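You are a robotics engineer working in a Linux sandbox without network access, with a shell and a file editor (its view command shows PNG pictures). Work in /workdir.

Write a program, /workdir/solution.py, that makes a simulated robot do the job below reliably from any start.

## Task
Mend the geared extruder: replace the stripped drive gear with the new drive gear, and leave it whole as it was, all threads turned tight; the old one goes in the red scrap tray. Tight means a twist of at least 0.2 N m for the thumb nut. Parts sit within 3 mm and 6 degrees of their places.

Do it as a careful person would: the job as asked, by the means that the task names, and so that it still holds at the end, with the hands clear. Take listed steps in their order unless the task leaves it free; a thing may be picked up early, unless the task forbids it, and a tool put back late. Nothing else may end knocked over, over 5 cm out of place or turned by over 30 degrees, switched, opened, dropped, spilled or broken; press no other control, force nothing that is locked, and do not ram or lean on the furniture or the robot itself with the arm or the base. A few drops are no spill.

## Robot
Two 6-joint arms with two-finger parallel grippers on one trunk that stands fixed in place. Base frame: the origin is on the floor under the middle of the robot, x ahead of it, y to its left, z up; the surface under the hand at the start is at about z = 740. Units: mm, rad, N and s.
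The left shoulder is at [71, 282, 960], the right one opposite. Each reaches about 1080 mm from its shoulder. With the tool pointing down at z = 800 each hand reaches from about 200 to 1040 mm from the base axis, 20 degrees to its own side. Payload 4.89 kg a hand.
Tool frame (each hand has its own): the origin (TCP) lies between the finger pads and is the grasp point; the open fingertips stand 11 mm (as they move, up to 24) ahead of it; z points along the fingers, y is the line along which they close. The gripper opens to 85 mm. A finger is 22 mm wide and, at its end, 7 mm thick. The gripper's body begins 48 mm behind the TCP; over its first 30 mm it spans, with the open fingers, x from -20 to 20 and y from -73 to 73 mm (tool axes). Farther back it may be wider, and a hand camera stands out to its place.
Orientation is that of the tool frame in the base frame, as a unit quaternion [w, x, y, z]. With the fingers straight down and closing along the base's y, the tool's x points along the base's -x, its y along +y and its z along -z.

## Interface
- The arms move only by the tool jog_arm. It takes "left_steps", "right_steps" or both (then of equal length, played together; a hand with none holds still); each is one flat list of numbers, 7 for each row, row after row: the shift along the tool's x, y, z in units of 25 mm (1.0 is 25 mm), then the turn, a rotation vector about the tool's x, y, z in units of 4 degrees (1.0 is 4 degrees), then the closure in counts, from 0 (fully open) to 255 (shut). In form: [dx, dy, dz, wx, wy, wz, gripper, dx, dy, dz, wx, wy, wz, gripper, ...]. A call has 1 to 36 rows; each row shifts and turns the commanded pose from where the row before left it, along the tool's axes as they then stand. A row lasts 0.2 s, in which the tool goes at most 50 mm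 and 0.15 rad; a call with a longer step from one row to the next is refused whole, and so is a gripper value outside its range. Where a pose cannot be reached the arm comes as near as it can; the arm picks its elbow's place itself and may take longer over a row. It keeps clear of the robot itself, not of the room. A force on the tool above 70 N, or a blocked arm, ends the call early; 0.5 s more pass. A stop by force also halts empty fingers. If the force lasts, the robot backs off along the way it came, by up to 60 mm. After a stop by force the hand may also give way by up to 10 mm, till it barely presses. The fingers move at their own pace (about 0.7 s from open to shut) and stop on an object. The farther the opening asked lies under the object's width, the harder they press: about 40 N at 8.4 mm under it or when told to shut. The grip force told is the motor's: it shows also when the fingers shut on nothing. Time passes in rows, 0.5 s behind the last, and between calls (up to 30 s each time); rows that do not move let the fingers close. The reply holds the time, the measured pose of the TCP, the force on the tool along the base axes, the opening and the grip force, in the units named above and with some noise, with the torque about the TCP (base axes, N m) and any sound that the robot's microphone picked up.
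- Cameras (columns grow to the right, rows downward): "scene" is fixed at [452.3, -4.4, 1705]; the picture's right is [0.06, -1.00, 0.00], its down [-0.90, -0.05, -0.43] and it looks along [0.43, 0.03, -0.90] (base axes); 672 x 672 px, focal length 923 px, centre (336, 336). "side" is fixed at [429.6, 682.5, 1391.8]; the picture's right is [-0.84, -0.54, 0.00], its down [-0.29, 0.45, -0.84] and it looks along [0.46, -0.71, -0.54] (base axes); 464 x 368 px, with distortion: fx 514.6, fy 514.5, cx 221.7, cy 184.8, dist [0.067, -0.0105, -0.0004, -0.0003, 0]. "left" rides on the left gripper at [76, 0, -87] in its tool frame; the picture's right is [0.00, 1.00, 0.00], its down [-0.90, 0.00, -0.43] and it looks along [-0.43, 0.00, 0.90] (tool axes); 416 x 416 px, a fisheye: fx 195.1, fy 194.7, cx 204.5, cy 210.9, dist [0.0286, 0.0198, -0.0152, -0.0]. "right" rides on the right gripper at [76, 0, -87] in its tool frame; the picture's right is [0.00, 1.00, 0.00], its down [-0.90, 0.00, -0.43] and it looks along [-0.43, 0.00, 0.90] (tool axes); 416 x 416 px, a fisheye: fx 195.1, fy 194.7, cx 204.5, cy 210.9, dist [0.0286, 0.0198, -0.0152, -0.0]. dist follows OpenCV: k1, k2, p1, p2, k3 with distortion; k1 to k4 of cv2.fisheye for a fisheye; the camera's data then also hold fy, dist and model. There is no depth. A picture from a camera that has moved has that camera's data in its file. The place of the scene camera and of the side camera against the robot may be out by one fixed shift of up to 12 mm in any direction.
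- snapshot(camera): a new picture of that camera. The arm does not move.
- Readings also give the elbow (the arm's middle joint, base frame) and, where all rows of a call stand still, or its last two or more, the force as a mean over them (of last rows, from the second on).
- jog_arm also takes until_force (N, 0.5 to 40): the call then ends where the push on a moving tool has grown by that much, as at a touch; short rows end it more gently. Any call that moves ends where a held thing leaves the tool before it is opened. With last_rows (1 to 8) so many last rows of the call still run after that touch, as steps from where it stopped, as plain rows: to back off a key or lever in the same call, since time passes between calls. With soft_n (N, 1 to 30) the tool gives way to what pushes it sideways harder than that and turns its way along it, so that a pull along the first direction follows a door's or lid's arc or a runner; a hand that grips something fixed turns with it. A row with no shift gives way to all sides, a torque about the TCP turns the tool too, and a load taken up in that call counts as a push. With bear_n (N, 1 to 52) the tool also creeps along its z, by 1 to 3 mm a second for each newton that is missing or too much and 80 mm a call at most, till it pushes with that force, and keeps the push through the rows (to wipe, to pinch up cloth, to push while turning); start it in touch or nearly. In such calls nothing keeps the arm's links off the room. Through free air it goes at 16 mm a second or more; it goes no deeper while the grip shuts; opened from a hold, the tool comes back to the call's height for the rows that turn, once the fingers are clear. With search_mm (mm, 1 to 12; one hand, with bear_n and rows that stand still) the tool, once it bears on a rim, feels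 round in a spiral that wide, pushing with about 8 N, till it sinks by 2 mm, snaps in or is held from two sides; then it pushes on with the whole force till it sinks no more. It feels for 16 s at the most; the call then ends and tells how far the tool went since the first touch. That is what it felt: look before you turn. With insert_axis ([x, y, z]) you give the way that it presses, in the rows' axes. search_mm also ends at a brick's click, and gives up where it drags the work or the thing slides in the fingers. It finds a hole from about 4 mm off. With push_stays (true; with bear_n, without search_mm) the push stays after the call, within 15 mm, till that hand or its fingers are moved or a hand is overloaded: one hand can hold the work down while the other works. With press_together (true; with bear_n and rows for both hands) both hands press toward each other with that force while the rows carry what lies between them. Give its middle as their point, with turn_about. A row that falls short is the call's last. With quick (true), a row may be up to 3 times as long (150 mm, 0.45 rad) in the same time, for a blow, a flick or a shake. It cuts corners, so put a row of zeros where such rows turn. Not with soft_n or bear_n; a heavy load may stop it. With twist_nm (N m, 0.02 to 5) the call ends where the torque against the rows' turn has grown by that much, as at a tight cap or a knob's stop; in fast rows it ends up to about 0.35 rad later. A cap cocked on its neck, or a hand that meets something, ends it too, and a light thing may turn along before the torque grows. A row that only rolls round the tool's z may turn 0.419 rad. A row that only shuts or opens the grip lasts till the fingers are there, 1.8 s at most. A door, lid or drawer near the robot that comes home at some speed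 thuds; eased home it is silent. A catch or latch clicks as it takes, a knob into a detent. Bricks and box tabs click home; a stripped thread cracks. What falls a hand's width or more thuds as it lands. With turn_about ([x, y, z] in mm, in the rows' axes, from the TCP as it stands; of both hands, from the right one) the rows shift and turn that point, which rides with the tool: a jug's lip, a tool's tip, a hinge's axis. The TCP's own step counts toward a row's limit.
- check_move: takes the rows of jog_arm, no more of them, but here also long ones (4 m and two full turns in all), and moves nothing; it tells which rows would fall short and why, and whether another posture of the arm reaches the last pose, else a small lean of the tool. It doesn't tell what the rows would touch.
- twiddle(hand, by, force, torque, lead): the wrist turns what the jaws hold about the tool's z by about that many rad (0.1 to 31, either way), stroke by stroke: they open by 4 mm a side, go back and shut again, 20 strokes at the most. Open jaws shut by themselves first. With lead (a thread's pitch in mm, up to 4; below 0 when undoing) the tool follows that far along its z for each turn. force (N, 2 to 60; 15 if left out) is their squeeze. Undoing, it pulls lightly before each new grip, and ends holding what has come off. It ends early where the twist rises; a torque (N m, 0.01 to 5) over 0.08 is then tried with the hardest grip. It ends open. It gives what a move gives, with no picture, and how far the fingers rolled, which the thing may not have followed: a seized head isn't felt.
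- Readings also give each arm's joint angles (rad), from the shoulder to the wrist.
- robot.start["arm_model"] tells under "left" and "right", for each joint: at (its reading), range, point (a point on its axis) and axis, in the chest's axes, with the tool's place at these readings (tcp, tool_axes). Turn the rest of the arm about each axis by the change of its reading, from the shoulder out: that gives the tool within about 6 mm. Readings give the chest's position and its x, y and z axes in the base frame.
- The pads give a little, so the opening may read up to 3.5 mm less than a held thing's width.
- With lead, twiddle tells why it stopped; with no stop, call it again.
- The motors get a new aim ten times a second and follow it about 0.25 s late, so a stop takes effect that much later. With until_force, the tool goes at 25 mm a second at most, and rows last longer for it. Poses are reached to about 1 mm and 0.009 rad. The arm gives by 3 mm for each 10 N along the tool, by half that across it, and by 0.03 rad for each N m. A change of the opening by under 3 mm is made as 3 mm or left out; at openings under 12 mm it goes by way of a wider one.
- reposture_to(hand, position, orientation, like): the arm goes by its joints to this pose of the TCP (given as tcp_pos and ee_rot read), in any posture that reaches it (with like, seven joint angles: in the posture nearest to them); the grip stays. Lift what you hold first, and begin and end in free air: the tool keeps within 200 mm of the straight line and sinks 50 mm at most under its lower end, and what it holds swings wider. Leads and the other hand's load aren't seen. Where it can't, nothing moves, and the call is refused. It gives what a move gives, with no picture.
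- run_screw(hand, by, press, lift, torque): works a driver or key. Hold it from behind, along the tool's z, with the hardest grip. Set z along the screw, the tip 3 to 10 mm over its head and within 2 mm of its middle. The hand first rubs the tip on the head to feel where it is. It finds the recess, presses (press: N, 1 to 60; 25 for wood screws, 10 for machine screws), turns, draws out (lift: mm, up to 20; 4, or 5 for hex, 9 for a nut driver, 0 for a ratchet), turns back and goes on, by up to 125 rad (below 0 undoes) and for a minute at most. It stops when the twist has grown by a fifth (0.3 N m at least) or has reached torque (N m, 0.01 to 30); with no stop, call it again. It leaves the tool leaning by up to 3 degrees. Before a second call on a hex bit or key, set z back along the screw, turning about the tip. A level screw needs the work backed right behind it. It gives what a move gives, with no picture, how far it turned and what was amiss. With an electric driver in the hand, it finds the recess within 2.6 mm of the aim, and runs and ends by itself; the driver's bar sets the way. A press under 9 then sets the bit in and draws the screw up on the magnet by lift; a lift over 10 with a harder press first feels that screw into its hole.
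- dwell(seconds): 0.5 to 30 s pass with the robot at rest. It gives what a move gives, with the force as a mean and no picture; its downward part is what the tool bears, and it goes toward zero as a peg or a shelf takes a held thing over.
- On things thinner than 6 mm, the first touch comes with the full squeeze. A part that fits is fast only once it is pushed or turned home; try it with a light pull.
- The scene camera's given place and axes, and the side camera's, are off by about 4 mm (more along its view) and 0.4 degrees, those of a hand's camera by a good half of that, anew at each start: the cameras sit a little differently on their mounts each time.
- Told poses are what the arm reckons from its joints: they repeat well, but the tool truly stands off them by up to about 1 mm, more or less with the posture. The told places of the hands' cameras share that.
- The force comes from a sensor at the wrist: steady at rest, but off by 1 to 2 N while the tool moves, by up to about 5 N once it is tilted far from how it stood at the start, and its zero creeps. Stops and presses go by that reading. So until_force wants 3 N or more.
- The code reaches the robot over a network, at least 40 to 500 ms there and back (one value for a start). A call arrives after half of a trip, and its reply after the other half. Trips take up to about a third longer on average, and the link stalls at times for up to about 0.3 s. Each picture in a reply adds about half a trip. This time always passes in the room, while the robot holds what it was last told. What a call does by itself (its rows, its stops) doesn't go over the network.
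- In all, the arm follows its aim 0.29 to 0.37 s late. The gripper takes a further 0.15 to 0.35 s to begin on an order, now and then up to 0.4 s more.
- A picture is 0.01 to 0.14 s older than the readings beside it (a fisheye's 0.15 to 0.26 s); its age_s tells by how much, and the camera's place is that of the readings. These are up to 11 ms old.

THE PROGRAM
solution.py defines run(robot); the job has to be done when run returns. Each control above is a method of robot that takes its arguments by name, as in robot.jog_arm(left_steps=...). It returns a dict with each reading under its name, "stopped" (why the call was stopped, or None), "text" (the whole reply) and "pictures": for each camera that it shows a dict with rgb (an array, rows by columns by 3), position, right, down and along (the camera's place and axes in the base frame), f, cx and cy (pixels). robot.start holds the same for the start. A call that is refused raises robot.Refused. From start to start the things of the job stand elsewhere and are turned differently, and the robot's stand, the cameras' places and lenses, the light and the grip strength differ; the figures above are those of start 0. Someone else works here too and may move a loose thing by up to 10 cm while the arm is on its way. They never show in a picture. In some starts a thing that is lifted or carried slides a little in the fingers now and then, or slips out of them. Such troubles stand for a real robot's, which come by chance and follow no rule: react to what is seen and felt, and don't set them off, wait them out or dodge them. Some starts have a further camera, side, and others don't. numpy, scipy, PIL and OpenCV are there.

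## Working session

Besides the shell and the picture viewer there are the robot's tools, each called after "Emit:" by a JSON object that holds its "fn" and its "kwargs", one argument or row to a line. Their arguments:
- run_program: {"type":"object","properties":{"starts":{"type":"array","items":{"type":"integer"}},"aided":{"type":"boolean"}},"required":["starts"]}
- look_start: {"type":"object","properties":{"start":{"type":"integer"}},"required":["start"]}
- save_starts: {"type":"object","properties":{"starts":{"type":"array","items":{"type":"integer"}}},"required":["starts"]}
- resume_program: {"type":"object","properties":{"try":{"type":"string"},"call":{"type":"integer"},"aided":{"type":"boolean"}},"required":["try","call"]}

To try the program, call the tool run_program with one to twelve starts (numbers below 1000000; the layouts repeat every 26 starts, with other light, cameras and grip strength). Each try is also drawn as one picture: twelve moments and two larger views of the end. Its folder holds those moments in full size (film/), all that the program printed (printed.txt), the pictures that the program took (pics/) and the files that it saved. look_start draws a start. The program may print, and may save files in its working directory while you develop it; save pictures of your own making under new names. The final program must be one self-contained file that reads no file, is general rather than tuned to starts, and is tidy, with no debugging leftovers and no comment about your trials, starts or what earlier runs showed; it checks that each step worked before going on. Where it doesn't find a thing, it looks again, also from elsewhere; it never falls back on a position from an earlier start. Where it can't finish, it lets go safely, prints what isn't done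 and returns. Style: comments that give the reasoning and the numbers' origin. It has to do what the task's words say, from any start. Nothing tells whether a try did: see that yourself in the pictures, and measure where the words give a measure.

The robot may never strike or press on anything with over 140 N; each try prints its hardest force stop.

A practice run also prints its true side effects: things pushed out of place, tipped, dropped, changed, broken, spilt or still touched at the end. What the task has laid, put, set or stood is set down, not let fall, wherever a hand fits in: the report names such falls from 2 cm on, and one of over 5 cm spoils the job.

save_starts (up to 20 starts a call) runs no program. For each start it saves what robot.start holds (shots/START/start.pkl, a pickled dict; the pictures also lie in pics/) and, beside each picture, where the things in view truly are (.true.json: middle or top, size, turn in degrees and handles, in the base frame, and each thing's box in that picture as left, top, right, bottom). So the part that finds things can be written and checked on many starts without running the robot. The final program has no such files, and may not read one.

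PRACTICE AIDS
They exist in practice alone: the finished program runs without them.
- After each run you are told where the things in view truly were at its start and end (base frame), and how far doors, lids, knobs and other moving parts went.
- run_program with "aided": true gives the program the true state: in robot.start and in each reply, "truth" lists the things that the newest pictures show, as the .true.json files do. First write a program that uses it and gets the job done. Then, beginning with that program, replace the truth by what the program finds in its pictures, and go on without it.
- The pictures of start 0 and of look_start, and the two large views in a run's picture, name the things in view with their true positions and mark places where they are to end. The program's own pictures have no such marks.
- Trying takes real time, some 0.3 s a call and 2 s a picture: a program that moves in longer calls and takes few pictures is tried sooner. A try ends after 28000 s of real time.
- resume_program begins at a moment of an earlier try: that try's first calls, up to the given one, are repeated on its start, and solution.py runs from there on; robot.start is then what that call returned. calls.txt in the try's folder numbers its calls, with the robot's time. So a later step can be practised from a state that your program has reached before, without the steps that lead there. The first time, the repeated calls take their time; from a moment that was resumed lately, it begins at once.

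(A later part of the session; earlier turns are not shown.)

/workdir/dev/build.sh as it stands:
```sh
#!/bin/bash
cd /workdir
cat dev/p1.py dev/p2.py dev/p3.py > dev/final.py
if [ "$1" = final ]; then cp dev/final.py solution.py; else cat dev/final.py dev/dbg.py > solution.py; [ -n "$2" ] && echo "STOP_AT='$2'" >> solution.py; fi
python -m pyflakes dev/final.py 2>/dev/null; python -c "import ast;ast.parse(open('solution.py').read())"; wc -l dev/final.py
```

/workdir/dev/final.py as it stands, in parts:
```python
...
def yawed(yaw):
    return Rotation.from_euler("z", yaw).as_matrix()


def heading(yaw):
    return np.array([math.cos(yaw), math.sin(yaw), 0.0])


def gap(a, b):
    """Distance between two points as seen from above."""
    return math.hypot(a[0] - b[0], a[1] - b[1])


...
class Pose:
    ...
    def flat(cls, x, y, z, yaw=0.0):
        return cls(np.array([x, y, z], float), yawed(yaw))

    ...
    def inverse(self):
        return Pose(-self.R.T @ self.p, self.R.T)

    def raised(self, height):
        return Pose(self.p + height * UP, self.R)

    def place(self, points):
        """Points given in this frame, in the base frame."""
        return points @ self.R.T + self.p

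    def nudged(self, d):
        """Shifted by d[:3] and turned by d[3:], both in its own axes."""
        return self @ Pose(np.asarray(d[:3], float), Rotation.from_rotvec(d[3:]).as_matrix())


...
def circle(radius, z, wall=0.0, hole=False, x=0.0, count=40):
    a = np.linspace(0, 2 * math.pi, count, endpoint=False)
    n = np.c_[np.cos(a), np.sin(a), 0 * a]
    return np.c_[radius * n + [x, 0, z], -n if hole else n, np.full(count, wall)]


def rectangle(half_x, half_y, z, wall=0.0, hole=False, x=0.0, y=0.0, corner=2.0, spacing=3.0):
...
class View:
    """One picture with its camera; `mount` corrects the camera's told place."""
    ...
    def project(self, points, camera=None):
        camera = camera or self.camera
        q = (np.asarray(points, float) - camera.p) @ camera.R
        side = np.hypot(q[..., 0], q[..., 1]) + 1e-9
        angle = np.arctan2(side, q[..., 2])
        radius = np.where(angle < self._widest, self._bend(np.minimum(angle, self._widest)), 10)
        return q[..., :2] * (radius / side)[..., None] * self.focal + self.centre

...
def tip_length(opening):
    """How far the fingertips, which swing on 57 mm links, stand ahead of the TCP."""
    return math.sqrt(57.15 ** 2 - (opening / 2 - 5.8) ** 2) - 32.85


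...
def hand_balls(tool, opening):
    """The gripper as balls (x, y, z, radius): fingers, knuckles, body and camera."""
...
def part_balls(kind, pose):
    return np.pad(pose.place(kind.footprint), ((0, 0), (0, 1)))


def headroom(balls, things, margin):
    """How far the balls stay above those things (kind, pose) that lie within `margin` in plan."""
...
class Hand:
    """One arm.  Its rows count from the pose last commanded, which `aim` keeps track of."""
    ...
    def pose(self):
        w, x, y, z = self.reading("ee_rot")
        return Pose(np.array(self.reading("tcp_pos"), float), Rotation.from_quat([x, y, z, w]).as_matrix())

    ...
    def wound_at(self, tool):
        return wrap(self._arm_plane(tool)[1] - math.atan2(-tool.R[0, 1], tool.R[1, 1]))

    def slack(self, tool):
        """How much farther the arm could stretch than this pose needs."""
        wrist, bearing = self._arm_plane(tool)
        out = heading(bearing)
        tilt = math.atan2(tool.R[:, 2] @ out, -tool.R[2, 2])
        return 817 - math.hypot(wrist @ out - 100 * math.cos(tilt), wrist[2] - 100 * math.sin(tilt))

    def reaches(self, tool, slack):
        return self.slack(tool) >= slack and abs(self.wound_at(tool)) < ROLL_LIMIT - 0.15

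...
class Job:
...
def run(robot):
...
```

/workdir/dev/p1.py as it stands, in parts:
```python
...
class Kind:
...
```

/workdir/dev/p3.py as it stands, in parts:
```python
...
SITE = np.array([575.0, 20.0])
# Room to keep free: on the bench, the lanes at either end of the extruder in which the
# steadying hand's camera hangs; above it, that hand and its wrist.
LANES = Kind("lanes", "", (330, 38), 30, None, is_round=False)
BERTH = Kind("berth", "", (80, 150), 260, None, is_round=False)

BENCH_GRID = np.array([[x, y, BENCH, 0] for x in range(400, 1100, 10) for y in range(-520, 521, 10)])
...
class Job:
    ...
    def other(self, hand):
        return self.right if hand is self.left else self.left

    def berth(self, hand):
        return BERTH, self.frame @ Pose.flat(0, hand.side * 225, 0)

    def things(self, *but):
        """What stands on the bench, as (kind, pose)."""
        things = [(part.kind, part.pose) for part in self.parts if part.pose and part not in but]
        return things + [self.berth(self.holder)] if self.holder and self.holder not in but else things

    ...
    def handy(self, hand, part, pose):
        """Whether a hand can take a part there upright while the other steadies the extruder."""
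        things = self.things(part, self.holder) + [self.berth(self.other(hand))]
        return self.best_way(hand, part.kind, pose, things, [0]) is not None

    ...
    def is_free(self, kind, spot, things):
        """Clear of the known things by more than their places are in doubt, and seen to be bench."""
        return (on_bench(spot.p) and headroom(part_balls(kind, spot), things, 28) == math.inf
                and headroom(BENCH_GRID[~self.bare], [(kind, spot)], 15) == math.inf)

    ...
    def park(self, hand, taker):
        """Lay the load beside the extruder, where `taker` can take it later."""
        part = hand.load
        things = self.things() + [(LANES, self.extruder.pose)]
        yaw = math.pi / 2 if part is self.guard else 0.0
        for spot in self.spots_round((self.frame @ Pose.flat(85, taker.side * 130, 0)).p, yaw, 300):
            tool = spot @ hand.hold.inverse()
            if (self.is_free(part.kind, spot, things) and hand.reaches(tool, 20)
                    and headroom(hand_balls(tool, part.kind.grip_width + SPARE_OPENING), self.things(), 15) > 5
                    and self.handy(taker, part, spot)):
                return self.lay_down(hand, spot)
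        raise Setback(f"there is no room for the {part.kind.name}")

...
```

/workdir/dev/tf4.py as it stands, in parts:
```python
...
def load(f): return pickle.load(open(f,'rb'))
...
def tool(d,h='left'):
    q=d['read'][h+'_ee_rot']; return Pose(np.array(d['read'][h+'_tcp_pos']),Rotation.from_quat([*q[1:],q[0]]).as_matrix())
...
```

```bash
cd /workdir; cat > dev/mock.py <<'EOF'
"""Crude kinematic mock for dry-running the program's logic."""
import sys, pickle, json, math, random, importlib.util, time
import numpy as np, cv2
from scipy.spatial.transform import Rotation
spec=importlib.util.spec_from_file_location('final','/workdir/dev/final.py'); F=importlib.util.module_from_spec(spec); sys.modules['final']=F; spec.loader.exec_module(F)
Pose,UP,B=F.Pose,F.UP,F.BENCH
COL={'red':(190,30,30),'yellow':(220,180,20),'green':(100,170,30),'teal':(110,195,210),'navy':(35,35,110),'brown':(130,100,85)}
class P:
    def __init__(s,name,kind,pose=None,seat=None,h=None,top=0): s.name,s.kind,s.pose,s.seat,s.h,s.top=name,kind,pose,seat,h,top
class Mock:
    class Refused(Exception): pass
    def __init__(s,n,trouble=0,seed=0):
        s.rng=random.Random(seed); s.trouble=trouble
        d=pickle.load(open(f'/workdir/shots/{n}/start.pkl','rb')); s.start=d; T={}
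        for c in d['pictures']:
            for t in json.load(open(f'/workdir/shots/{n}/pics/000_{c}.true.json'))['things']: T.setdefault(t['name'],t)
        g=T['gear guard']; f=lambda t:Pose.flat(*t['centre'][:2],B,math.radians(t['yaw']))
        s.ex=P('ex',F.EXTRUDER,f(g)); s.ex0=s.ex.pose; s.sheet=T.get('leaflet')
        s.tray=P('tray',F.TRAY,f(T['scrap tray']))
        s.new=P('new',F.NEW_GEAR,f(T['new drive gear']),[Pose.flat(0,0,50)],None,103)
        s.old=P('old',F.OLD_GEAR,None,[Pose.flat(0,0,50)],0,103); s.guard=P('guard',F.GUARD,None,[Pose.flat(0,0,79)],0,103)
        s.knob=P('knob',F.KNOB,None,[Pose.flat(0,0,90)],0,103)
        s.nuts=[P('nut%d'%i,F.NUT,None,[Pose.flat(x,0,87)],0,101) for i,x in enumerate((58,-58))]
        s.parts=[s.tray,s.new,s.ex,s.old,s.guard,*s.nuts,s.knob]
        s.tool={};s.w={};s.held={};s.H={}; s.t=0; s.th=0; s.mz=0; s.n=0; s.pics=0; s.minsheet=1e9; s.minslack=1e9; s.log=[]; s.moved=False; s.slips=0
        for h in('left','right'):
            s.H[h]=F.Hand(None,h,d); s.tool[h]=s.H[h].pose; s.w[h]=85; s.held[h]=None
    def where(s,p): return p.pose if p.h is None else (s.ex.pose@p.seat[0]).raised(p.h)
    def support(s,p,pose):
        if p.seat:
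            at=s.ex.pose@p.seat[0]
            if F.gap(at.p,pose.p)<2.5: return at.p[2]+{F.NUT:6,F.KNOB:5}.get(p.kind,0),True
        if p is not s.ex and F.headroom(np.array([[*pose.p,0]]),[(F.EXTRUDER,s.ex.pose)],0)<1e9: return B+101,False
        return (B+4 if F.gap(pose.p,s.tray.pose.p)<40 else B),False
    def drop(s,h):
        p,hold=s.held[h]; s.held[h]=None
        if p=='deck' or p.h is not None: return
        z,pin=s.support(p,p.pose)
        if p.pose.p[2]-z>5: s.log.append('fall %s %.0f'%(p.name,p.pose.p[2]-z))
        if pin: p.h=z-B-p.seat[0].p[2]
        elif z>B+50: p.pose=Pose.flat(p.pose.p[0]+70,p.pose.p[1],B,p.pose.yaw)
        else: p.pose=Pose.flat(*p.pose.p[:2],z,p.pose.yaw)
    def jog_arm(s,left_steps=None,right_steps=None,until_force=None,twist_nm=None,bear_n=None,search_mm=None):
        h='left' if left_steps else 'right'; rows=np.array(left_steps or right_steps).reshape(-1,7); assert 1<=len(rows)<=36; stopped=None; s.n+=1; t0=s.t; s.t+=.9
        for r in rows:
            d=np.r_[r[:3]*25,np.radians(r[3:6]*4)]; assert 0<=r[6]<=255; s.t+=.2
            pure=not d[:5].any(); assert np.linalg.norm(d[:3])<=50 and np.linalg.norm(d[3:])<=(0.419 if pure else 0.15),d
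            want=85.3-r[6]/3; old=s.tool[h]; T=old.nudged(d)
            if s.held[h] and want>s.w[h]+1: s.drop(h)
            if not s.held[h]:
                if abs(want-s.w[h])>3 and not d.any(): s.t+=.5
                tips=old.p+old.R[:,2]*23; w0=s.w[h]; s.w[h]=want
                if old.R[2,2]>-0.7 and want<60 and F.gap(old.p,s.ex.pose.p)<60: s.held[h]=('deck',None); s.w[h]=60.2
                for p in s.parts[::-1]:
                    q=s.where(p); k=p.kind
                    if k.grip_width and want<k.grip_width<w0 and F.gap(q.p,tips)<9 and abs(tips[2]-q.p[2]-k.grip_height)<7 and not s.held[h]:
                        s.held[h]=(p,old.inverse()@q); s.w[h]=k.grip_width; s.mz=0
            p=s.held[h][0] if s.held[h] else None; dz=T.p[2]-old.p[2]
            if isinstance(p,P):
                if p.kind is F.NUT and p.h is not None and (p.h<6.3 or d[5]>0 or dz<=1):
                    if until_force and dz>0: stopped='touch'; break
                    p.h=min(6.35,p.h-d[5]/2/math.pi)
                    if p.h<0:
                        s.mz+=-p.h*2*math.pi*0.7; p.h=0
                        if twist_nm: stopped='twist'
                elif p.h is not None and dz<=0.5: pass
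                else:
                    p.h=None; q=T@s.held[h][1]; z,pin=s.support(p,q)
                    if q.p[2]<z-0.01 and dz<0:
                        T=T.raised(z-q.p[2]); q=T@s.held[h][1]
                        if until_force: stopped='touch'
                        else: s.log.append('rammed with '+p.name)
                    p.pose=q
                    if s.trouble and q.p[2]>z+15 and s.slips<3 and s.rng.random()<s.trouble:
                        s.slips+=1; s.log.append('SLIP '+p.name); s.drop(h); s.w[h]=want; stopped='left the tool'
            elif want<1 and s.knob.h is not None and F.gap(T.p,s.ex.pose.p)<5:
                if bear_n: s.knob.h=0
                z=B+108+s.knob.h+F.tip_length(0)
                if T.p[2]<z or bear_n: T=T.raised(z-T.p[2]); stopped='touch' if until_force else None
            s.tool[h]=T; s.minslack=min(s.minslack,s.H[h].slack(T)); assert abs(s.H[h].wound_at(T))<3.03
            balls=F.hand_balls(T,s.w[h])
            if s.sheet:
                c=np.array(s.sheet['centre']); sz=np.array(s.sheet['size']); q=(balls[:,:3]-c)@F.yawed(math.radians(s.sheet['yaw']))
                s.minsheet=min(s.minsheet,(np.linalg.norm(np.maximum(abs(q)-sz/2,0),axis=1)-balls[:,3]).min())
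            if s.trouble and not s.moved:
                for q in (s.ex,s.new,s.tray):
                    if q.h is None and F.gap(q.pose.p,T.p)<90 and q is not p and T.p[2]>880 and not s.moved and s.rng.random()<.1 and q.pose.p[0]>660:
                        for _ in range(50):
                            n=Pose(q.pose.p+s.rng.uniform(40,100)*F.heading(s.rng.uniform(0,6.3)),q.pose.R@F.yawed(s.rng.uniform(-.3,.3)))
                            if np.hypot(*n.p[:2])<930 and F.headroom(F.part_balls(q.kind,n),[(o.kind,o.pose) for o in s.parts if o is not q and o.h is None],25)>1e8:
                                q.pose=n; s.moved=True; s.log.append('MOVED '+q.name)
                                if q is s.ex: s.ex0=n
                                break
            if stopped: break
        if any(x and x[0] in('deck',s.ex) for x in s.held.values()): s.th+=s.t-t0
        out={'stopped':stopped,'text':'','time_s':s.t}
        for k,T in s.tool.items():
            x,y,z,w=Rotation.from_matrix(T.R).as_quat()
            out.update({k+'_tcp_pos':list(T.p.round(1)),k+'_ee_rot':np.round([w,x,y,z],3),k+'_gripper_width':s.w[k],k+'_wrist_force':[0,0,0],k+'_moment':[0,0,s.mz],k+'_joint angles':[0]*6+[-s.H[k].side*s.H[k].wound_at(T)]})
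        return out
    def snapshot(s,camera):
        s.pics+=1; pic=dict(s.start['pictures'][camera])
        if camera in s.tool:
            T=s.tool[camera]; pic.update(position=T.place(np.array([76,0,-87.])),right=T.R@[0,1,0],down=T.R@[-.903,0,-.43],along=T.R@[-.43,0,.903])
        pic['rgb']=np.full_like(pic['rgb'],200); v=F.View(pic); S=2; im=np.full((*(v.size[::-1]*S),3),200,np.uint8)
        def poly(pose,pts,col):
            uv=v.project(pose.place(pts))
            if np.abs(uv).max()<900: cv2.fillPoly(im,[(((uv[cv2.convexHull(uv.astype(np.float32),returnPoints=False)[:,0]]+.5)*S-.5)*16).astype(np.int32)],col,shift=4)
        def prism(pose,o,col):
            top=o[:,:3]; foot=top-np.outer(o[:,6],UP)
            for a in range(0,len(o),1): poly(pose,np.array([top[a],foot[a],foot[(a+1)%len(o)],top[(a+1)%len(o)],top.mean(0)]),col)
        def ring(o): return o[np.argsort(np.arctan2(o[:,1],o[:,0]))]
        for p in sorted(s.parts,key=lambda p:s.where(p).p[2]):
            q=s.where(p); k=F.DECK if p is s.ex else p.kind; col=COL[k.colour]
            if k is F.DECK: prism(q,ring(F.rectangle(70,30,50,8,corner=0,spacing=10)),col)
            elif k is F.TRAY: prism(q,ring(F.rectangle(55,55,28,26,corner=0,spacing=10)),col)
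            elif k is F.GUARD:
                prism(q,ring(F.rectangle(70,20,8,8,corner=0,spacing=10)),col)
                for x in(-31,31):
                    for y in(-10,0,10): poly(q,F.rectangle(6.7,2.5,8,x=x,y=y,corner=0)[:,:3],(30,30,40))
            elif k is F.KNOB: prism(q,k.outline,col)
            elif k is F.NUT: prism(q,k.outline[:40],col); poly(q,k.outline[40:,:3],(90,90,90))
            else: prism(q,k.outline[40:],col); prism(q,F.circle(10,27,15),col); poly(q,k.outline[:40,:3],(30,30,30))
        pic['rgb']=cv2.GaussianBlur(cv2.resize(im,None,fx=1/S,fy=1/S,interpolation=cv2.INTER_AREA),(0,0),.6)
        cv2.imwrite('/tmp/mock.png',pic['rgb'][...,::-1])
        return {'pictures':{camera:pic}}
if __name__=='__main__':
    trouble=float(sys.argv[1]); seed=int(sys.argv[2])
    for n in map(int,sys.argv[3:]) if len(sys.argv)>3 else range(26):
        m=Mock(n,trouble,seed*100+n); t0=time.time(); lays=[]
        old=F.Job.lay_down
        def ld(self,hand,spot): lays.append('%s%s(%.0f,%.0f)'%(hand.name[0].upper(),hand.load.kind.name.split()[-1 if 'drive' not in hand.load.kind.name else 0][:3],*spot.p[:2])+('~%.0f'%math.degrees(math.acos(min(1,-hand.aim.R[2,2]))) if hand.aim.R[2,2]>-.998 else '')); old(self,hand,spot)
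        F.Job.lay_down=ld; F.print=lambda *a: m.log.append(' '.join(a)[:90]) if not a[0].startswith('The new') else None
        F.run(m); F.Job.lay_down=old
        ok=all(p.h==0 for p in (m.new,m.guard,m.knob,*m.nuts)) and m.old.h is None and F.gap(m.old.pose.p,m.tray.pose.p)<8 and F.gap(m.ex.pose.p,m.ex0.p)<45
        print(n,'OK' if ok else 'FAIL','t%.0f/%.0f calls%d pics%d cpu%.0f sheet%.0f slack%.0f'%(m.t,m.th,m.n,m.pics,time.time()-t0,m.minsheet,m.minslack),*lays,*m.log,flush=True)
EOF
python dev/mock.py 0 0 0 1 2
```

```text
0 OK t768/608 calls257 pics40 cpu3 sheet1000000000 slack5 Lext(575,20) Lnew(675,-215) Lkno(660,150) Lnut(720,150) Rnut(495,-110) Rgua(750,-290) Rstr(742,-95) Lext(932,180)
1 OK t732/606 calls247 pics39 cpu3 sheet1000000000 slack41 Lext(575,20) Lkno(660,150) Lnut(720,150) Rnut(660,-111) Rgua(705,10) Rstr(776,-173) Lext(872,126)Traceback (most recent call last):
  File "/workdir/dev/mock.py", line 130, in <module>
    m=Mock(n,trouble,seed*100+n); t0=time.time(); lays=[]
  File "/workdir/dev/mock.py", line 19, in __init__
    s.tray=P('tray',F.TRAY,f(T['scrap tray']))
                             ~^^^^^^^^^^^^^^
KeyError: 'scrap tray'
```

```bash
cd /workdir; python - <<'EOF'
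import json,pickle
for n in range(26):
    d=pickle.load(open(f'shots/{n}/start.pkl','rb')); T={}
    for c in d['pictures']:
        for t in json.load(open(f'shots/{n}/pics/000_{c}.true.json'))['things']: T.setdefault(t['name'],t)
    print(n,list(d['pictures']),{k:{a:b for a,b in T[k].items() if a not in('box','name')} for k in T if k in('leaflet',)}, 'scrap tray' in T, T['red scrap tray'] if n<3 else '')
EOF
```

```text
0 ['scene', 'right', 'left', 'side'] {} True {'name': 'red scrap tray', 'top': [742.0, -95.0, 744.0], 'size': [98.0, 98.0], 'yaw': -40.0}
1 ['scene', 'right', 'left', 'side'] {} True {'name': 'red scrap tray', 'top': [776.0, -173.0, 744.0], 'size': [98.0, 98.0], 'yaw': 167.0}
2 ['scene', 'right', 'left', 'side'] {} False {'name': 'red scrap tray', 'top': [884.0, -240.0, 744.0], 'size': [98.0, 98.0], 'yaw': -90.0}
3 ['scene', 'right', 'left', 'side'] {} True 
4 ['scene', 'right', 'left', 'side'] {} True 
5 ['scene', 'right', 'left', 'side'] {} False 
6 ['scene', 'right', 'left', 'side'] {} True 
7 ['scene', 'right', 'left', 'side'] {} True 
8 ['scene', 'right', 'left', 'side'] {} False 
9 ['scene', 'right', 'left', 'side'] {} True 
10 ['scene', 'right', 'left', 'side'] {} False 
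11 ['scene', 'right', 'left', 'side'] {} True 
12 ['scene', 'right', 'left', 'side'] {} True 
13 ['scene', 'right', 'left', 'side'] {} False 
14 ['scene', 'right', 'left', 'side'] {} True 
15 ['scene', 'right', 'left', 'side'] {} True 
16 ['scene', 'right', 'left', 'side'] {} False 
17 ['scene', 'right', 'left', 'side'] {} False 
18 ['scene', 'right', 'left', 'side'] {} True 
19 ['scene', 'right', 'left', 'side'] {} False 
20 ['scene', 'right', 'left', 'side'] {} False 
21 ['scene', 'right', 'left', 'side'] {} False 
22 ['scene', 'right', 'left', 'side'] {} False 
23 ['scene', 'right', 'left', 'side'] {} True 
24 ['scene', 'right', 'left', 'side'] {} False 
25 ['scene', 'right', 'left', 'side'] {} True 
```

```bash
cd /workdir; python - <<'EOF'
s=open('dev/mock.py').read()
s=s.replace("f=lambda t:Pose.flat(*t['centre'][:2],B","f=lambda t:Pose.flat(*t.get('centre',t.get('top'))[:2],B").replace("f(T['scrap tray'])","f(T['red scrap tray'])").replace(" sheet%.0f slack%.0f'%(m.t,m.th,m.n,m.pics,time.time()-t0,m.minsheet,m.minslack)"," slack%.0f'%(m.t,m.th,m.n,m.pics,time.time()-t0,m.minslack)")
open('dev/mock.py','w').write(s)
s=open('dev/p3.py').read()
s=s.replace('''            if (self.is_free(part.kind, spot, things) and hand.reaches(tool, 20)
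''','''            if (spot.p[0] > SITE[0] - 30 and self.is_free(part.kind, spot, things) and hand.reaches(tool, 20)
''')
open('dev/p3.py','w').write(s)
EOF
dev/build.sh; python dev/mock.py 0 0; python dev/lay.py >/dev/null
```

```text
1242 dev/final.py
0 OK t776/615 calls257 pics40 cpu3 slack5 Lext(575,20) Lnew(675,-215) Lkno(660,150) Lnut(720,150) Rnut(735,40) Rgua(750,-290) Rstr(742,-95) Lext(932,180)
1 OK t732/606 calls247 pics39 cpu2 slack41 Lext(575,20) Lkno(660,150) Lnut(720,150) Rnut(660,-111) Rgua(705,10) Rstr(776,-173) Lext(872,126)
2 OK t761/603 calls255 pics40 cpu2 slack16 Lext(575,20) Lnew(675,-110)~10 Lkno(660,150) Lnut(720,150) Rnut(660,-200) Rgua(750,-170) Rstr(884,-240) Lext(740,127)
3 OK t754/607 calls255 pics40 cpu2 slack30 Lext(575,20) Rnew(675,-110)~20 Lkno(660,150) Lnut(720,150) Rnut(660,-200) Rgua(750,-170) Rstr(884,-240) Lext(764,141)
4 OK t730/605 calls247 pics39 cpu2 slack68 Lext(575,20) Lkno(660,150) Lnut(720,150) Rnut(660,-111) Rgua(720,-5) Rstr(786,-195) Lext(823,117)
5 OK t732/607 calls247 pics39 cpu2 slack21 Lext(575,20) Lkno(660,150) Lnut(720,151) Rnut(660,-200) Rgua(765,-170) Rstr(879,-51) Lext(778,134)
6 OK t733/607 calls247 pics39 cpu3 slack26 Lext(575,20) Lkno(660,150) Lnut(720,150) Rnut(660,-111) Rgua(735,-110) Rstr(884,-190) Lext(884,164)
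7 OK t764/606 calls257 pics40 cpu3 slack49 Lext(575,20) Lnew(675,-110) Lkno(660,150) Lnut(720,150) Rnut(660,-201) Rgua(735,-230) Rstr(843,-132) Lext(725,98)
8 OK t757/608 calls255 pics42 cpu3 slack12 Lext(575,20) Rnew(675,-110)~20 Lkno(660,150) Lnut(720,150) Rnut(660,-200) Rgua(750,-170) Rstr(934,-190) Lext(851,99)
9 OK t762/604 calls257 pics40 cpu3 slack60 Lext(575,20) Lnew(675,-110) Lkno(660,150) Lnut(719,151) Rnut(660,-200) Rgua(750,-50) Rstr(880,-163) Lext(798,157)
10 OK t732/606 calls247 pics40 cpu3 slack56 Lext(575,20) Lkno(660,150) Lnut(720,150) Rnut(660,-110) Rgua(705,10) Rstr(884,-240) Lext(832,57)
11 OK t734/608 calls248 pics40 cpu3 slack61 Lext(575,20) Lkno(660,150) Lnut(720,150) Rnut(660,-110) Rgua(735,-185) Rstr(950,-107)~20 Lext(823,121)
12 OK t732/606 calls247 pics39 cpu3 slack8 Lext(575,20) Lkno(660,150) Lnut(720,151) Rnut(660,-110) Rgua(720,-5) Rstr(761,-196) Lext(877,38)
13 OK t766/607 calls257 pics40 cpu3 slack34 Lext(575,20) Lnew(675,-110) Lkno(660,150) Lnut(720,150) Rnut(660,-200) Rgua(750,-170) Rstr(914,-82)~10 Lext(899,197)
14 OK t733/608 calls247 pics39 cpu3 slack52 Lext(575,20) Lkno(660,150) Lnut(720,150) Rnut(735,-5) Rgua(675,-305) Rstr(725,-149) Lext(818,193)
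15 OK t766/607 calls258 pics40 cpu3 slack39 Lext(575,20) Lnew(675,-110)~10 Lkno(660,150) Lnut(720,150) Rnut(660,-200) Rgua(750,-170) Rstr(884,-190) Lext(715,68)
16 OK t731/606 calls247 pics39 cpu3 slack13 Lext(575,20) Lkno(660,150) Lnut(720,150) Rnut(660,-110) Rgua(735,-185) Rstr(947,-78)~10 Lext(800,136)
17 OK t743/616 calls247 pics41 cpu3 slack4 Lext(575,20) Lkno(660,150) Lnut(660,225) Rnut(660,-110) Rgua(735,-110) Rstr(935,-29)~20 Lext(896,141)
18 OK t734/608 calls247 pics41 cpu3 slack83 Lext(575,20) Lkno(660,150) Lnut(720,151) Rnut(660,-110) Rgua(825,-185) Rstr(785,-3) Lext(749,229)
19 OK t734/607 calls247 pics39 cpu3 slack24 Lext(575,20) Lkno(660,150) Lnut(720,151) Rnut(660,-110) Rgua(735,-125) Rstr(884,-240) Lext(848,20)
20 OK t732/606 calls248 pics39 cpu3 slack19 Lext(575,20) Lkno(660,150) Lnut(720,150) Rnut(660,-110) Rgua(735,-110) Rstr(945,3)~20 Lext(739,31)
21 OK t765/606 calls257 pics40 cpu3 slack26 Lext(575,20) Lnew(675,-110)~10 Lkno(660,150) Lnut(720,151) Rnut(660,-200) Rgua(750,-170) Rstr(903,-209) Lext(741,-18)
22 OK t732/606 calls248 pics39 cpu3 slack53 Lext(575,20) Lkno(660,150) Lnut(720,150) Rnut(660,-215) Rgua(705,10) Rstr(911,-96)~10 Lext(765,98)
23 OK t733/606 calls247 pics39 cpu3 slack37 Lext(575,20) Lkno(660,150) Lnut(720,150) Rnut(735,-35) Rgua(810,-5) Rstr(738,-159) Lext(862,78)
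24 OK t765/606 calls257 pics40 cpu3 slack62 Lext(575,20) Lnew(675,-110) Lkno(660,150) Lnut(720,150) Rnut(660,-200) Rgua(750,-170) Rstr(884,-240) Lext(808,22)
25 OK t754/606 calls255 pics42 cpu3 slack32 Lext(575,20) Rnew(675,-110)~10 Lkno(660,150) Lnut(720,150) Rnut(660,-200) Rgua(750,-170) Rstr(884,-240) Lext(787,16)
```

```bash
cd /workdir; sed -i "s/,\*lays,\*m.log,flush=True)/,*([] if trouble else lays),*['\\\\n      '+l for l in m.log],flush=True)/" dev/mock.py; python dev/mock.py 0.01 1 $(seq 0 15) 2>&1 | cut -c1-170
```

```text
0 FAIL t512/307 calls171 pics27 cpu2 slack7 
      SLIP nut1 
      fall nut1 27 
      Trying to undo the left nut: the thumb nut has slipped out of the fingers. 
      SLIP guard 
      fall guard 163 
      Trying to lift off the guard: the gear guard has slipped out of the fingers. 
      Trying to fit the guard: neither hand can get at the gear guard. 
      Trying to fit the guard: neither hand can get at the gear guard. 
      Trying to fit the guard: neither hand can get at the gear guard. 
      Trying to fit the guard: neither hand can get at the gear guard. 
      Trying to fit the guard: neither hand can get at the gear guard. 
      Not done: fit the guard; tighten the right nut; tighten the left nut; press on the knob; p
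1 FAIL t861/642 calls289 pics49 cpu3 slack41 
      SLIP guard 
      fall guard 38 
      Trying to lift off the guard: the gear guard has slipped out of the fingers. 
      SLIP nut1 
      fall nut1 38 
      Trying to tighten the left nut: the thumb nut has slipped out of the fingers. 
      MOVED ex 
      Trying to put the extruder back: the extruder does not stand where it was put.
2 FAIL t475/298 calls159 pics27 cpu2 slack16 
      SLIP new 
      fall new 38 
      Trying to lay the new gear ready: the new drive gear has slipped out of the fingers. 
      SLIP nut1 
      fall nut1 120 
      Trying to undo the left nut: the thumb nut has slipped out of the fingers. 
      SLIP new 
      fall new 120 
      Trying to fit the new gear: the new drive gear has slipped out of the fingers. 
      Trying to fit the new gear: neither hand can get at the new drive gear. 
      Trying to fit the new gear: neither hand can get at the new drive gear. 
      Trying to fit the new gear: neither hand can get at the new drive gear. 
      Trying to fit the new gear: neither hand can get at the new drive gear. 
      Not done: fit the new gear; fit the guard; tighten the right nut; tighten the left nut; pr
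3 OK t787/605 calls264 pics43 cpu3 slack30 
      SLIP nut0 
      fall nut0 79 
      Trying to undo the right nut: the thumb nut has slipped out of the fingers. 
      MOVED ex
4 FAIL t843/582 calls286 pics51 cpu3 slack45 
      SLIP knob 
      fall knob 163 
      Trying to pull off the knob: the feed knob has slipped out of the fingers. 
      SLIP nut1 
      fall nut1 31 
      Trying to undo the left nut: the thumb nut has slipped out of the fingers. 
      SLIP new 
      fall new 71 
      Trying to fit the new gear: the new drive gear has slipped out of the fingers. 
      MOVED new 
      Trying to press on the knob: neither hand can get at the feed knob. 
      Trying to press on the knob: neither hand can get at the feed knob. 
      Trying to press on the knob: neither hand can get at the feed knob. 
      Trying to press on the knob: neither hand can get at the feed knob. 
      Trying to press on the knob: neither hand can get at the feed knob. 
      Not done: press on the knob; put the extruder back.
5 OK t786/625 calls266 pics43 cpu3 slack21 
      MOVED new 
      SLIP knob 
      fall knob 19 
      Trying to press on the knob: the feed knob has slipped out of the fingers.
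6 OK t885/654 calls297 pics51 cpu3 slack26 
      MOVED ex 
      SLIP nut0 
      fall nut0 78 
      Trying to undo the right nut: the thumb nut has slipped out of the fingers. 
      SLIP guard 
      fall guard 30 
      Trying to fit the guard: the gear guard has slipped out of the fingers. 
      SLIP knob 
      fall knob 19 
      Trying to press on the knob: the feed knob has slipped out of the fingers.
7 FAIL t532/327 calls176 pics30 cpu2 slack49 
      SLIP knob 
      fall knob 38 
      Trying to pull off the knob: the feed knob has slipped out of the fingers. 
      SLIP nut1 
      fall nut1 38 
      Trying to undo the left nut: the thumb nut has slipped out of the fingers. 
      MOVED new 
      SLIP guard 
      fall guard 196 
      Trying to fit the guard: the gear guard has slipped out of the fingers. 
      Trying to fit the guard: neither hand can get at the gear guard. 
      Trying to fit the guard: neither hand can get at the gear guard. 
      Trying to fit the guard: neither hand can get at the gear guard. 
      Trying to fit the guard: neither hand can get at the gear guard. 
      Not done: fit the guard; tighten the right nut; tighten the left nut; press on the knob; p
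8 FAIL t461/279 calls153 pics23 cpu2 slack12 
      MOVED new 
      SLIP guard 
      fall guard 34 
      Trying to lift off the guard: the gear guard has slipped out of the fingers. 
      SLIP old 
      fall old 101 
      Trying to lay the old gear in the tray: the stripped drive gear has slipped out of the fin 
      Trying to lay the old gear in the tray: neither hand can get at the stripped drive gear. 
      Trying to lay the old gear in the tray: neither hand can get at the stripped drive gear. 
      Trying to lay the old gear in the tray: neither hand can get at the stripped drive gear. 
      Trying to lay the old gear in the tray: neither hand can get at the stripped drive gear. 
      Not done: lay the old gear in the tray; fit the new gear; fit the guard; tighten the right
9 OK t768/609 calls260 pics41 cpu3 slack60 
      MOVED new
10 FAIL t493/319 calls165 pics28 cpu2 slack57 
      SLIP nut1 
      fall nut1 74 
      Trying to undo the left nut: the thumb nut has slipped out of the fingers. 
      SLIP guard 
      fall guard 110 
      Trying to lift off the guard: the gear guard has slipped out of the fingers. 
      MOVED new 
      SLIP new 
      fall new 120 
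      Trying to fit the new gear: the new drive gear has slipped out of the fingers. 
      Trying to fit the new gear: neither hand can get at the new drive gear. 
      Trying to fit the new gear: neither hand can get at the new drive gear. 
      Trying to fit the new gear: neither hand can get at the new drive gear. 
      Trying to fit the new gear: neither hand can get at the new drive gear. 
      Not done: fit the new gear; fit the guard; tighten the right nut; tighten the left nut; pr
11 FAIL t451/327 calls152 pics25 cpu2 slack61 
      SLIP guard 
      fall guard 272 
      Trying to fit the guard: the gear guard has slipped out of the fingers. 
      Trying to fit the guard: neither hand can get at the gear guard. 
      Trying to fit the guard: neither hand can get at the gear guard. 
      Trying to fit the guard: neither hand can get at the gear guard. 
      Trying to fit the guard: neither hand can get at the gear guard. 
      Not done: fit the guard; tighten the right nut; tighten the left nut; press on the knob; p
12 FAIL t583/369 calls192 pics33 cpu2 slack10 
      SLIP guard 
      fall guard 165 
      Trying to fit the guard: the gear guard has slipped out of the fingers. 
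      SLIP guard 
      fall guard 185 
      Trying to fit the guard: the gear guard has slipped out of the fingers. 
      SLIP guard 
      fall guard 221 
      Trying to fit the guard: the gear guard has slipped out of the fingers. 
      Trying to fit the guard: neither hand can get at the gear guard. 
      Trying to fit the guard: neither hand can get at the gear guard. 
      Not done: fit the guard; tighten the right nut; tighten the left nut; press on the knob; p
13 OK t894/650 calls302 pics49 cpu3 slack27 
      MOVED ex 
      Trying to bring the extruder near: the extruder is not where it was. 
      SLIP guard 
      fall guard 193 
      Trying to lift off the guard: the gear guard has slipped out of the fingers. 
      SLIP new 
      fall new 69 
      Trying to fit the new gear: the new drive gear has slipped out of the fingers.
14 FAIL t524/329 calls178 pics29 cpu2 slack52 
      MOVED ex 
      SLIP guard 
      fall guard 272 
      Trying to lift off the guard: the gear guard has slipped out of the fingers. 
      SLIP new 
      fall new 60 
      Trying to fit the new gear: the new drive gear has slipped out of the fingers. 
      Trying to fit the guard: neither hand can get at the gear guard. 
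      Trying to fit the guard: neither hand can get at the gear guard. 
      Trying to fit the guard: neither hand can get at the gear guard. 
      Trying to fit the guard: neither hand can get at the gear guard. 
      Trying to fit the guard: neither hand can get at the gear guard. 
      Not done: fit the guard; tighten the right nut; tighten the left nut; press on the knob; p
15 FAIL t668/310 calls214 pics68 cpu4 slack39 
      MOVED new 
      SLIP old 
      fall old 58 
      Trying to lay the old gear in the tray: the stripped drive gear has slipped out of the fin 
      Trying to fit the new gear: the new drive gear is not where it was. 
      Trying to fit the new gear: the new drive gear is nowhere to be seen. 
      Trying to fit the new gear: the new drive gear is nowhere to be seen. 
      Trying to fit the new gear: the new drive gear is nowhere to be seen. 
      Trying to fit the new gear: the new drive gear is nowhere to be seen. 
      Not done: fit the new gear; fit the guard; tighten the right nut; tighten the left nut; pr
```

```bash
cd /workdir; python - <<'EOF'
s=open('dev/p3.py').read()
s=s.replace('''# steadying hand's camera hangs; above it, that hand and its wrist.
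LANES = Kind("lanes", "", (330, 38), 30, None, is_round=False)
BERTH = Kind("berth", "", (80, 150), 260, None, is_round=False)
''','''# steadying hand's camera hangs; above them, that hand's fingers and its rising wrist,
# each with its distance from the extruder's middle.
LANES = Kind("lanes", "", (330, 38), 30, None, is_round=False)
BERTH = ((Kind("fingers", "", (75, 30), 105, None, is_round=False), 80),
         (Kind("wrist", "", (70, 135), 260, None, is_round=False), 245))
''')
s=s.replace('''        return BERTH, self.frame @ Pose.flat(0, hand.side * 225, 0)
''','''        return [(kind, self.frame @ Pose.flat(0, hand.side * distance, 0)) for kind, distance in BERTH]
''')
s=s.replace("things + [self.berth(self.holder)] if","things + self.berth(self.holder) if").replace("+ [self.berth(self.other(hand))]","+ self.berth(self.other(hand))")
open('dev/p3.py','w').write(s)
EOF
dev/build.sh; python dev/mock.py 0 0 0 1 17
```

```text
1244 dev/final.py
0 OK t752/591 calls255 pics40 cpu3 slack5 Lext(575,20) Lnew(675,-215) Lkno(660,150) Lnut(720,150) Rnut(780,-230) Rgua(810,40) Rstr(742,-95) Lext(932,180)
1 OK t714/588 calls245 pics39 cpu3 slack41 Lext(575,20) Lkno(660,150) Lnut(720,150) Rnut(660,-110) Rgua(705,10) Rstr(776,-173) Lext(872,126)
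17 OK t718/591 calls245 pics41 cpu3 slack28 Lext(575,20) Lkno(660,150) Lnut(660,225) Rnut(660,-110) Rgua(735,-110) Rstr(935,-29)~20 Lext(896,141)
```

Emit:
{"fn": "run_program", "kwargs": {
  "starts": [0,3,11,17],
  "aided": true
}}

```text
start 0: the program ran to its end; ended at 882 s after 366 calls; force stops 0; side effects: none; picture: runs/011_start0/film.png
truly, at the start (base frame, mm): extruder body middle [929.0, 180.0, 791.0], turned -89.0 degrees; motor pinion middle [931.0, 214.0, 800.0], turned -89.0 degrees; new drive gear middle [836.0, 87.0, 753.0], turned 151.0 degrees; gear guard middle [932.0, 180.0, 823.0], turned -89.0 degrees; thumb nut middle [931.0, 238.0, 834.0], turned -89.0 degrees; thumb nut middle [933.0, 122.0, 834.0], turned -89.0 degrees; feed knob middle [932.0, 180.0, 839.0], turned -89.0 degrees; stripped drive gear middle [932.0, 180.0, 803.0], turned -82.0 degrees; red scrap tray top [742.0, -95.0, 744.0], turned -40.0 degrees; scrap tray middle [742.0, -95.0, 754.0], turned -40.0 degrees
truly, at the end (base frame, mm): extruder body middle [925.0, 181.0, 791.0], turned -90.0 degrees; motor pinion middle [928.0, 215.0, 800.0], turned -90.0 degrees; new drive gear middle [928.0, 182.0, 803.0], turned -113.0 degrees; gear guard middle [928.0, 181.0, 823.0], turned -90.0 degrees; thumb nut middle [928.0, 239.0, 834.0], turned -45.0 degrees; thumb nut middle [928.0, 123.0, 834.0], turned -98.0 degrees; feed knob middle [928.0, 181.0, 839.0], turned -89.0 degrees; stripped drive gear middle [741.0, -95.0, 757.0], turned -171.0 degrees; red scrap tray top [742.0, -95.0, 744.0], turned -41.0 degrees; scrap tray middle [742.0, -95.0, 754.0], turned -41.0 degrees
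The new gear is in, the extruder is whole and in its place, and the old gear is in the tray.

start 3: the program ran to its end; ended at 856 s after 364 calls; force stops 0; side effects: none; picture: runs/011_start3/film.png
truly, at the start (base frame, mm): extruder body middle [763.0, 143.0, 791.0], turned -160.0 degrees; motor pinion middle [796.0, 153.0, 800.0], turned -160.0 degrees; new drive gear middle [953.0, -41.0, 753.0], turned -15.0 degrees; gear guard middle [764.0, 141.0, 823.0], turned -160.0 degrees; thumb nut middle [819.0, 161.0, 834.0], turned -160.0 degrees; thumb nut middle [710.0, 121.0, 834.0], turned -160.0 degrees; feed knob middle [764.0, 141.0, 839.0], turned -160.0 degrees; stripped drive gear middle [764.0, 141.0, 803.0], turned -152.0 degrees; red scrap tray top [884.0, -240.0, 744.0], turned -90.0 degrees; scrap tray middle [884.0, -240.0, 754.0], turned -90.0 degrees
truly, at the end (base frame, mm): extruder body middle [762.0, 144.0, 791.0], turned -160.0 degrees; motor pinion middle [795.0, 153.0, 800.0], turned -166.0 degrees; new drive gear middle [763.0, 142.0, 803.0], turned -1.0 degrees; gear guard middle [764.0, 142.0, 823.0], turned -160.0 degrees; thumb nut middle [818.0, 162.0, 834.0], turned -114.0 degrees; thumb nut middle [709.0, 121.0, 834.0], turned -168.0 degrees; feed knob middle [763.0, 141.0, 839.0], turned -160.0 degrees; stripped drive gear middle [887.0, -239.0, 757.0], turned -169.0 degrees; red scrap tray top [884.0, -240.0, 744.0], turned -90.0 degrees; scrap tray middle [884.0, -240.0, 754.0], turned -90.0 degrees
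The new gear is in, the extruder is whole and in its place, and the old gear is in the tray.

start 11: the program ran to its end; ended at 886 s after 379 calls; force stops 0; side effects: none; picture: runs/011_start11/film.png
truly, at the start (base frame, mm): extruder body middle [822.0, 119.0, 791.0], turned -37.0 degrees; motor pinion middle [796.0, 141.0, 800.0], turned -37.0 degrees; new drive gear middle [791.0, -47.0, 753.0], turned 85.0 degrees; gear guard middle [823.0, 121.0, 823.0], turned -37.0 degrees; thumb nut middle [777.0, 155.0, 834.0], turned -37.0 degrees; thumb nut middle [870.0, 86.0, 834.0], turned -37.0 degrees; feed knob middle [823.0, 121.0, 839.0], turned -37.0 degrees; stripped drive gear middle [823.0, 121.0, 803.0], turned -29.0 degrees; red scrap tray top [950.0, -107.0, 744.0], turned 179.0 degrees; scrap tray middle [950.0, -107.0, 754.0], turned 179.0 degrees
truly, at the end (base frame, mm): extruder body middle [822.0, 118.0, 791.0], turned -37.0 degrees; motor pinion middle [796.0, 141.0, 800.0], turned -37.0 degrees; new drive gear middle [823.0, 120.0, 803.0], turned -133.0 degrees; gear guard middle [823.0, 121.0, 823.0], turned -37.0 degrees; thumb nut middle [777.0, 155.0, 834.0], turned -2.0 degrees; thumb nut middle [870.0, 86.0, 834.0], turned -38.0 degrees; feed knob middle [823.0, 120.0, 839.0], turned -37.0 degrees; stripped drive gear middle [953.0, -107.0, 757.0], turned -170.0 degrees; red scrap tray top [950.0, -107.0, 744.0], turned 179.0 degrees
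Trying to undo the right nut: the thumb nut has slipped out of the fingers.
The new gear is in, the extruder is whole and in its place, and the old gear is in the tray.

start 17: the program ran to its end; ended at 848 s after 357 calls; force stops 0; side effects: none; picture: runs/011_start17/film.png
truly, at the start (base frame, mm): extruder body middle [894.0, 142.0, 791.0], turned -132.0 degrees; motor pinion middle [919.0, 166.0, 800.0], turned -132.0 degrees; new drive gear middle [773.0, 101.0, 753.0], turned -164.0 degrees; gear guard middle [896.0, 141.0, 823.0], turned -132.0 degrees; thumb nut middle [935.0, 184.0, 834.0], turned -132.0 degrees; thumb nut middle [858.0, 97.0, 834.0], turned -132.0 degrees; feed knob middle [896.0, 141.0, 839.0], turned -132.0 degrees; stripped drive gear middle [896.0, 141.0, 803.0], turned -124.0 degrees; red scrap tray top [935.0, -29.0, 744.0], turned 54.0 degrees
truly, at the end (base frame, mm): extruder body middle [895.0, 142.0, 791.0], turned -132.0 degrees; motor pinion middle [919.0, 166.0, 800.0], turned -128.0 degrees; new drive gear middle [897.0, 141.0, 803.0], turned -112.0 degrees; gear guard middle [897.0, 141.0, 823.0], turned -132.0 degrees; thumb nut middle [935.0, 184.0, 834.0], turned -83.0 degrees; thumb nut middle [858.0, 97.0, 834.0], turned -140.0 degrees; feed knob middle [897.0, 141.0, 839.0], turned -131.0 degrees; stripped drive gear middle [937.0, -28.0, 757.0], turned -171.0 degrees; red scrap tray top [935.0, -29.0, 744.0], turned 54.0 degrees
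The new gear is in, the extruder is whole and in its place, and the old gear is in the tray.
```

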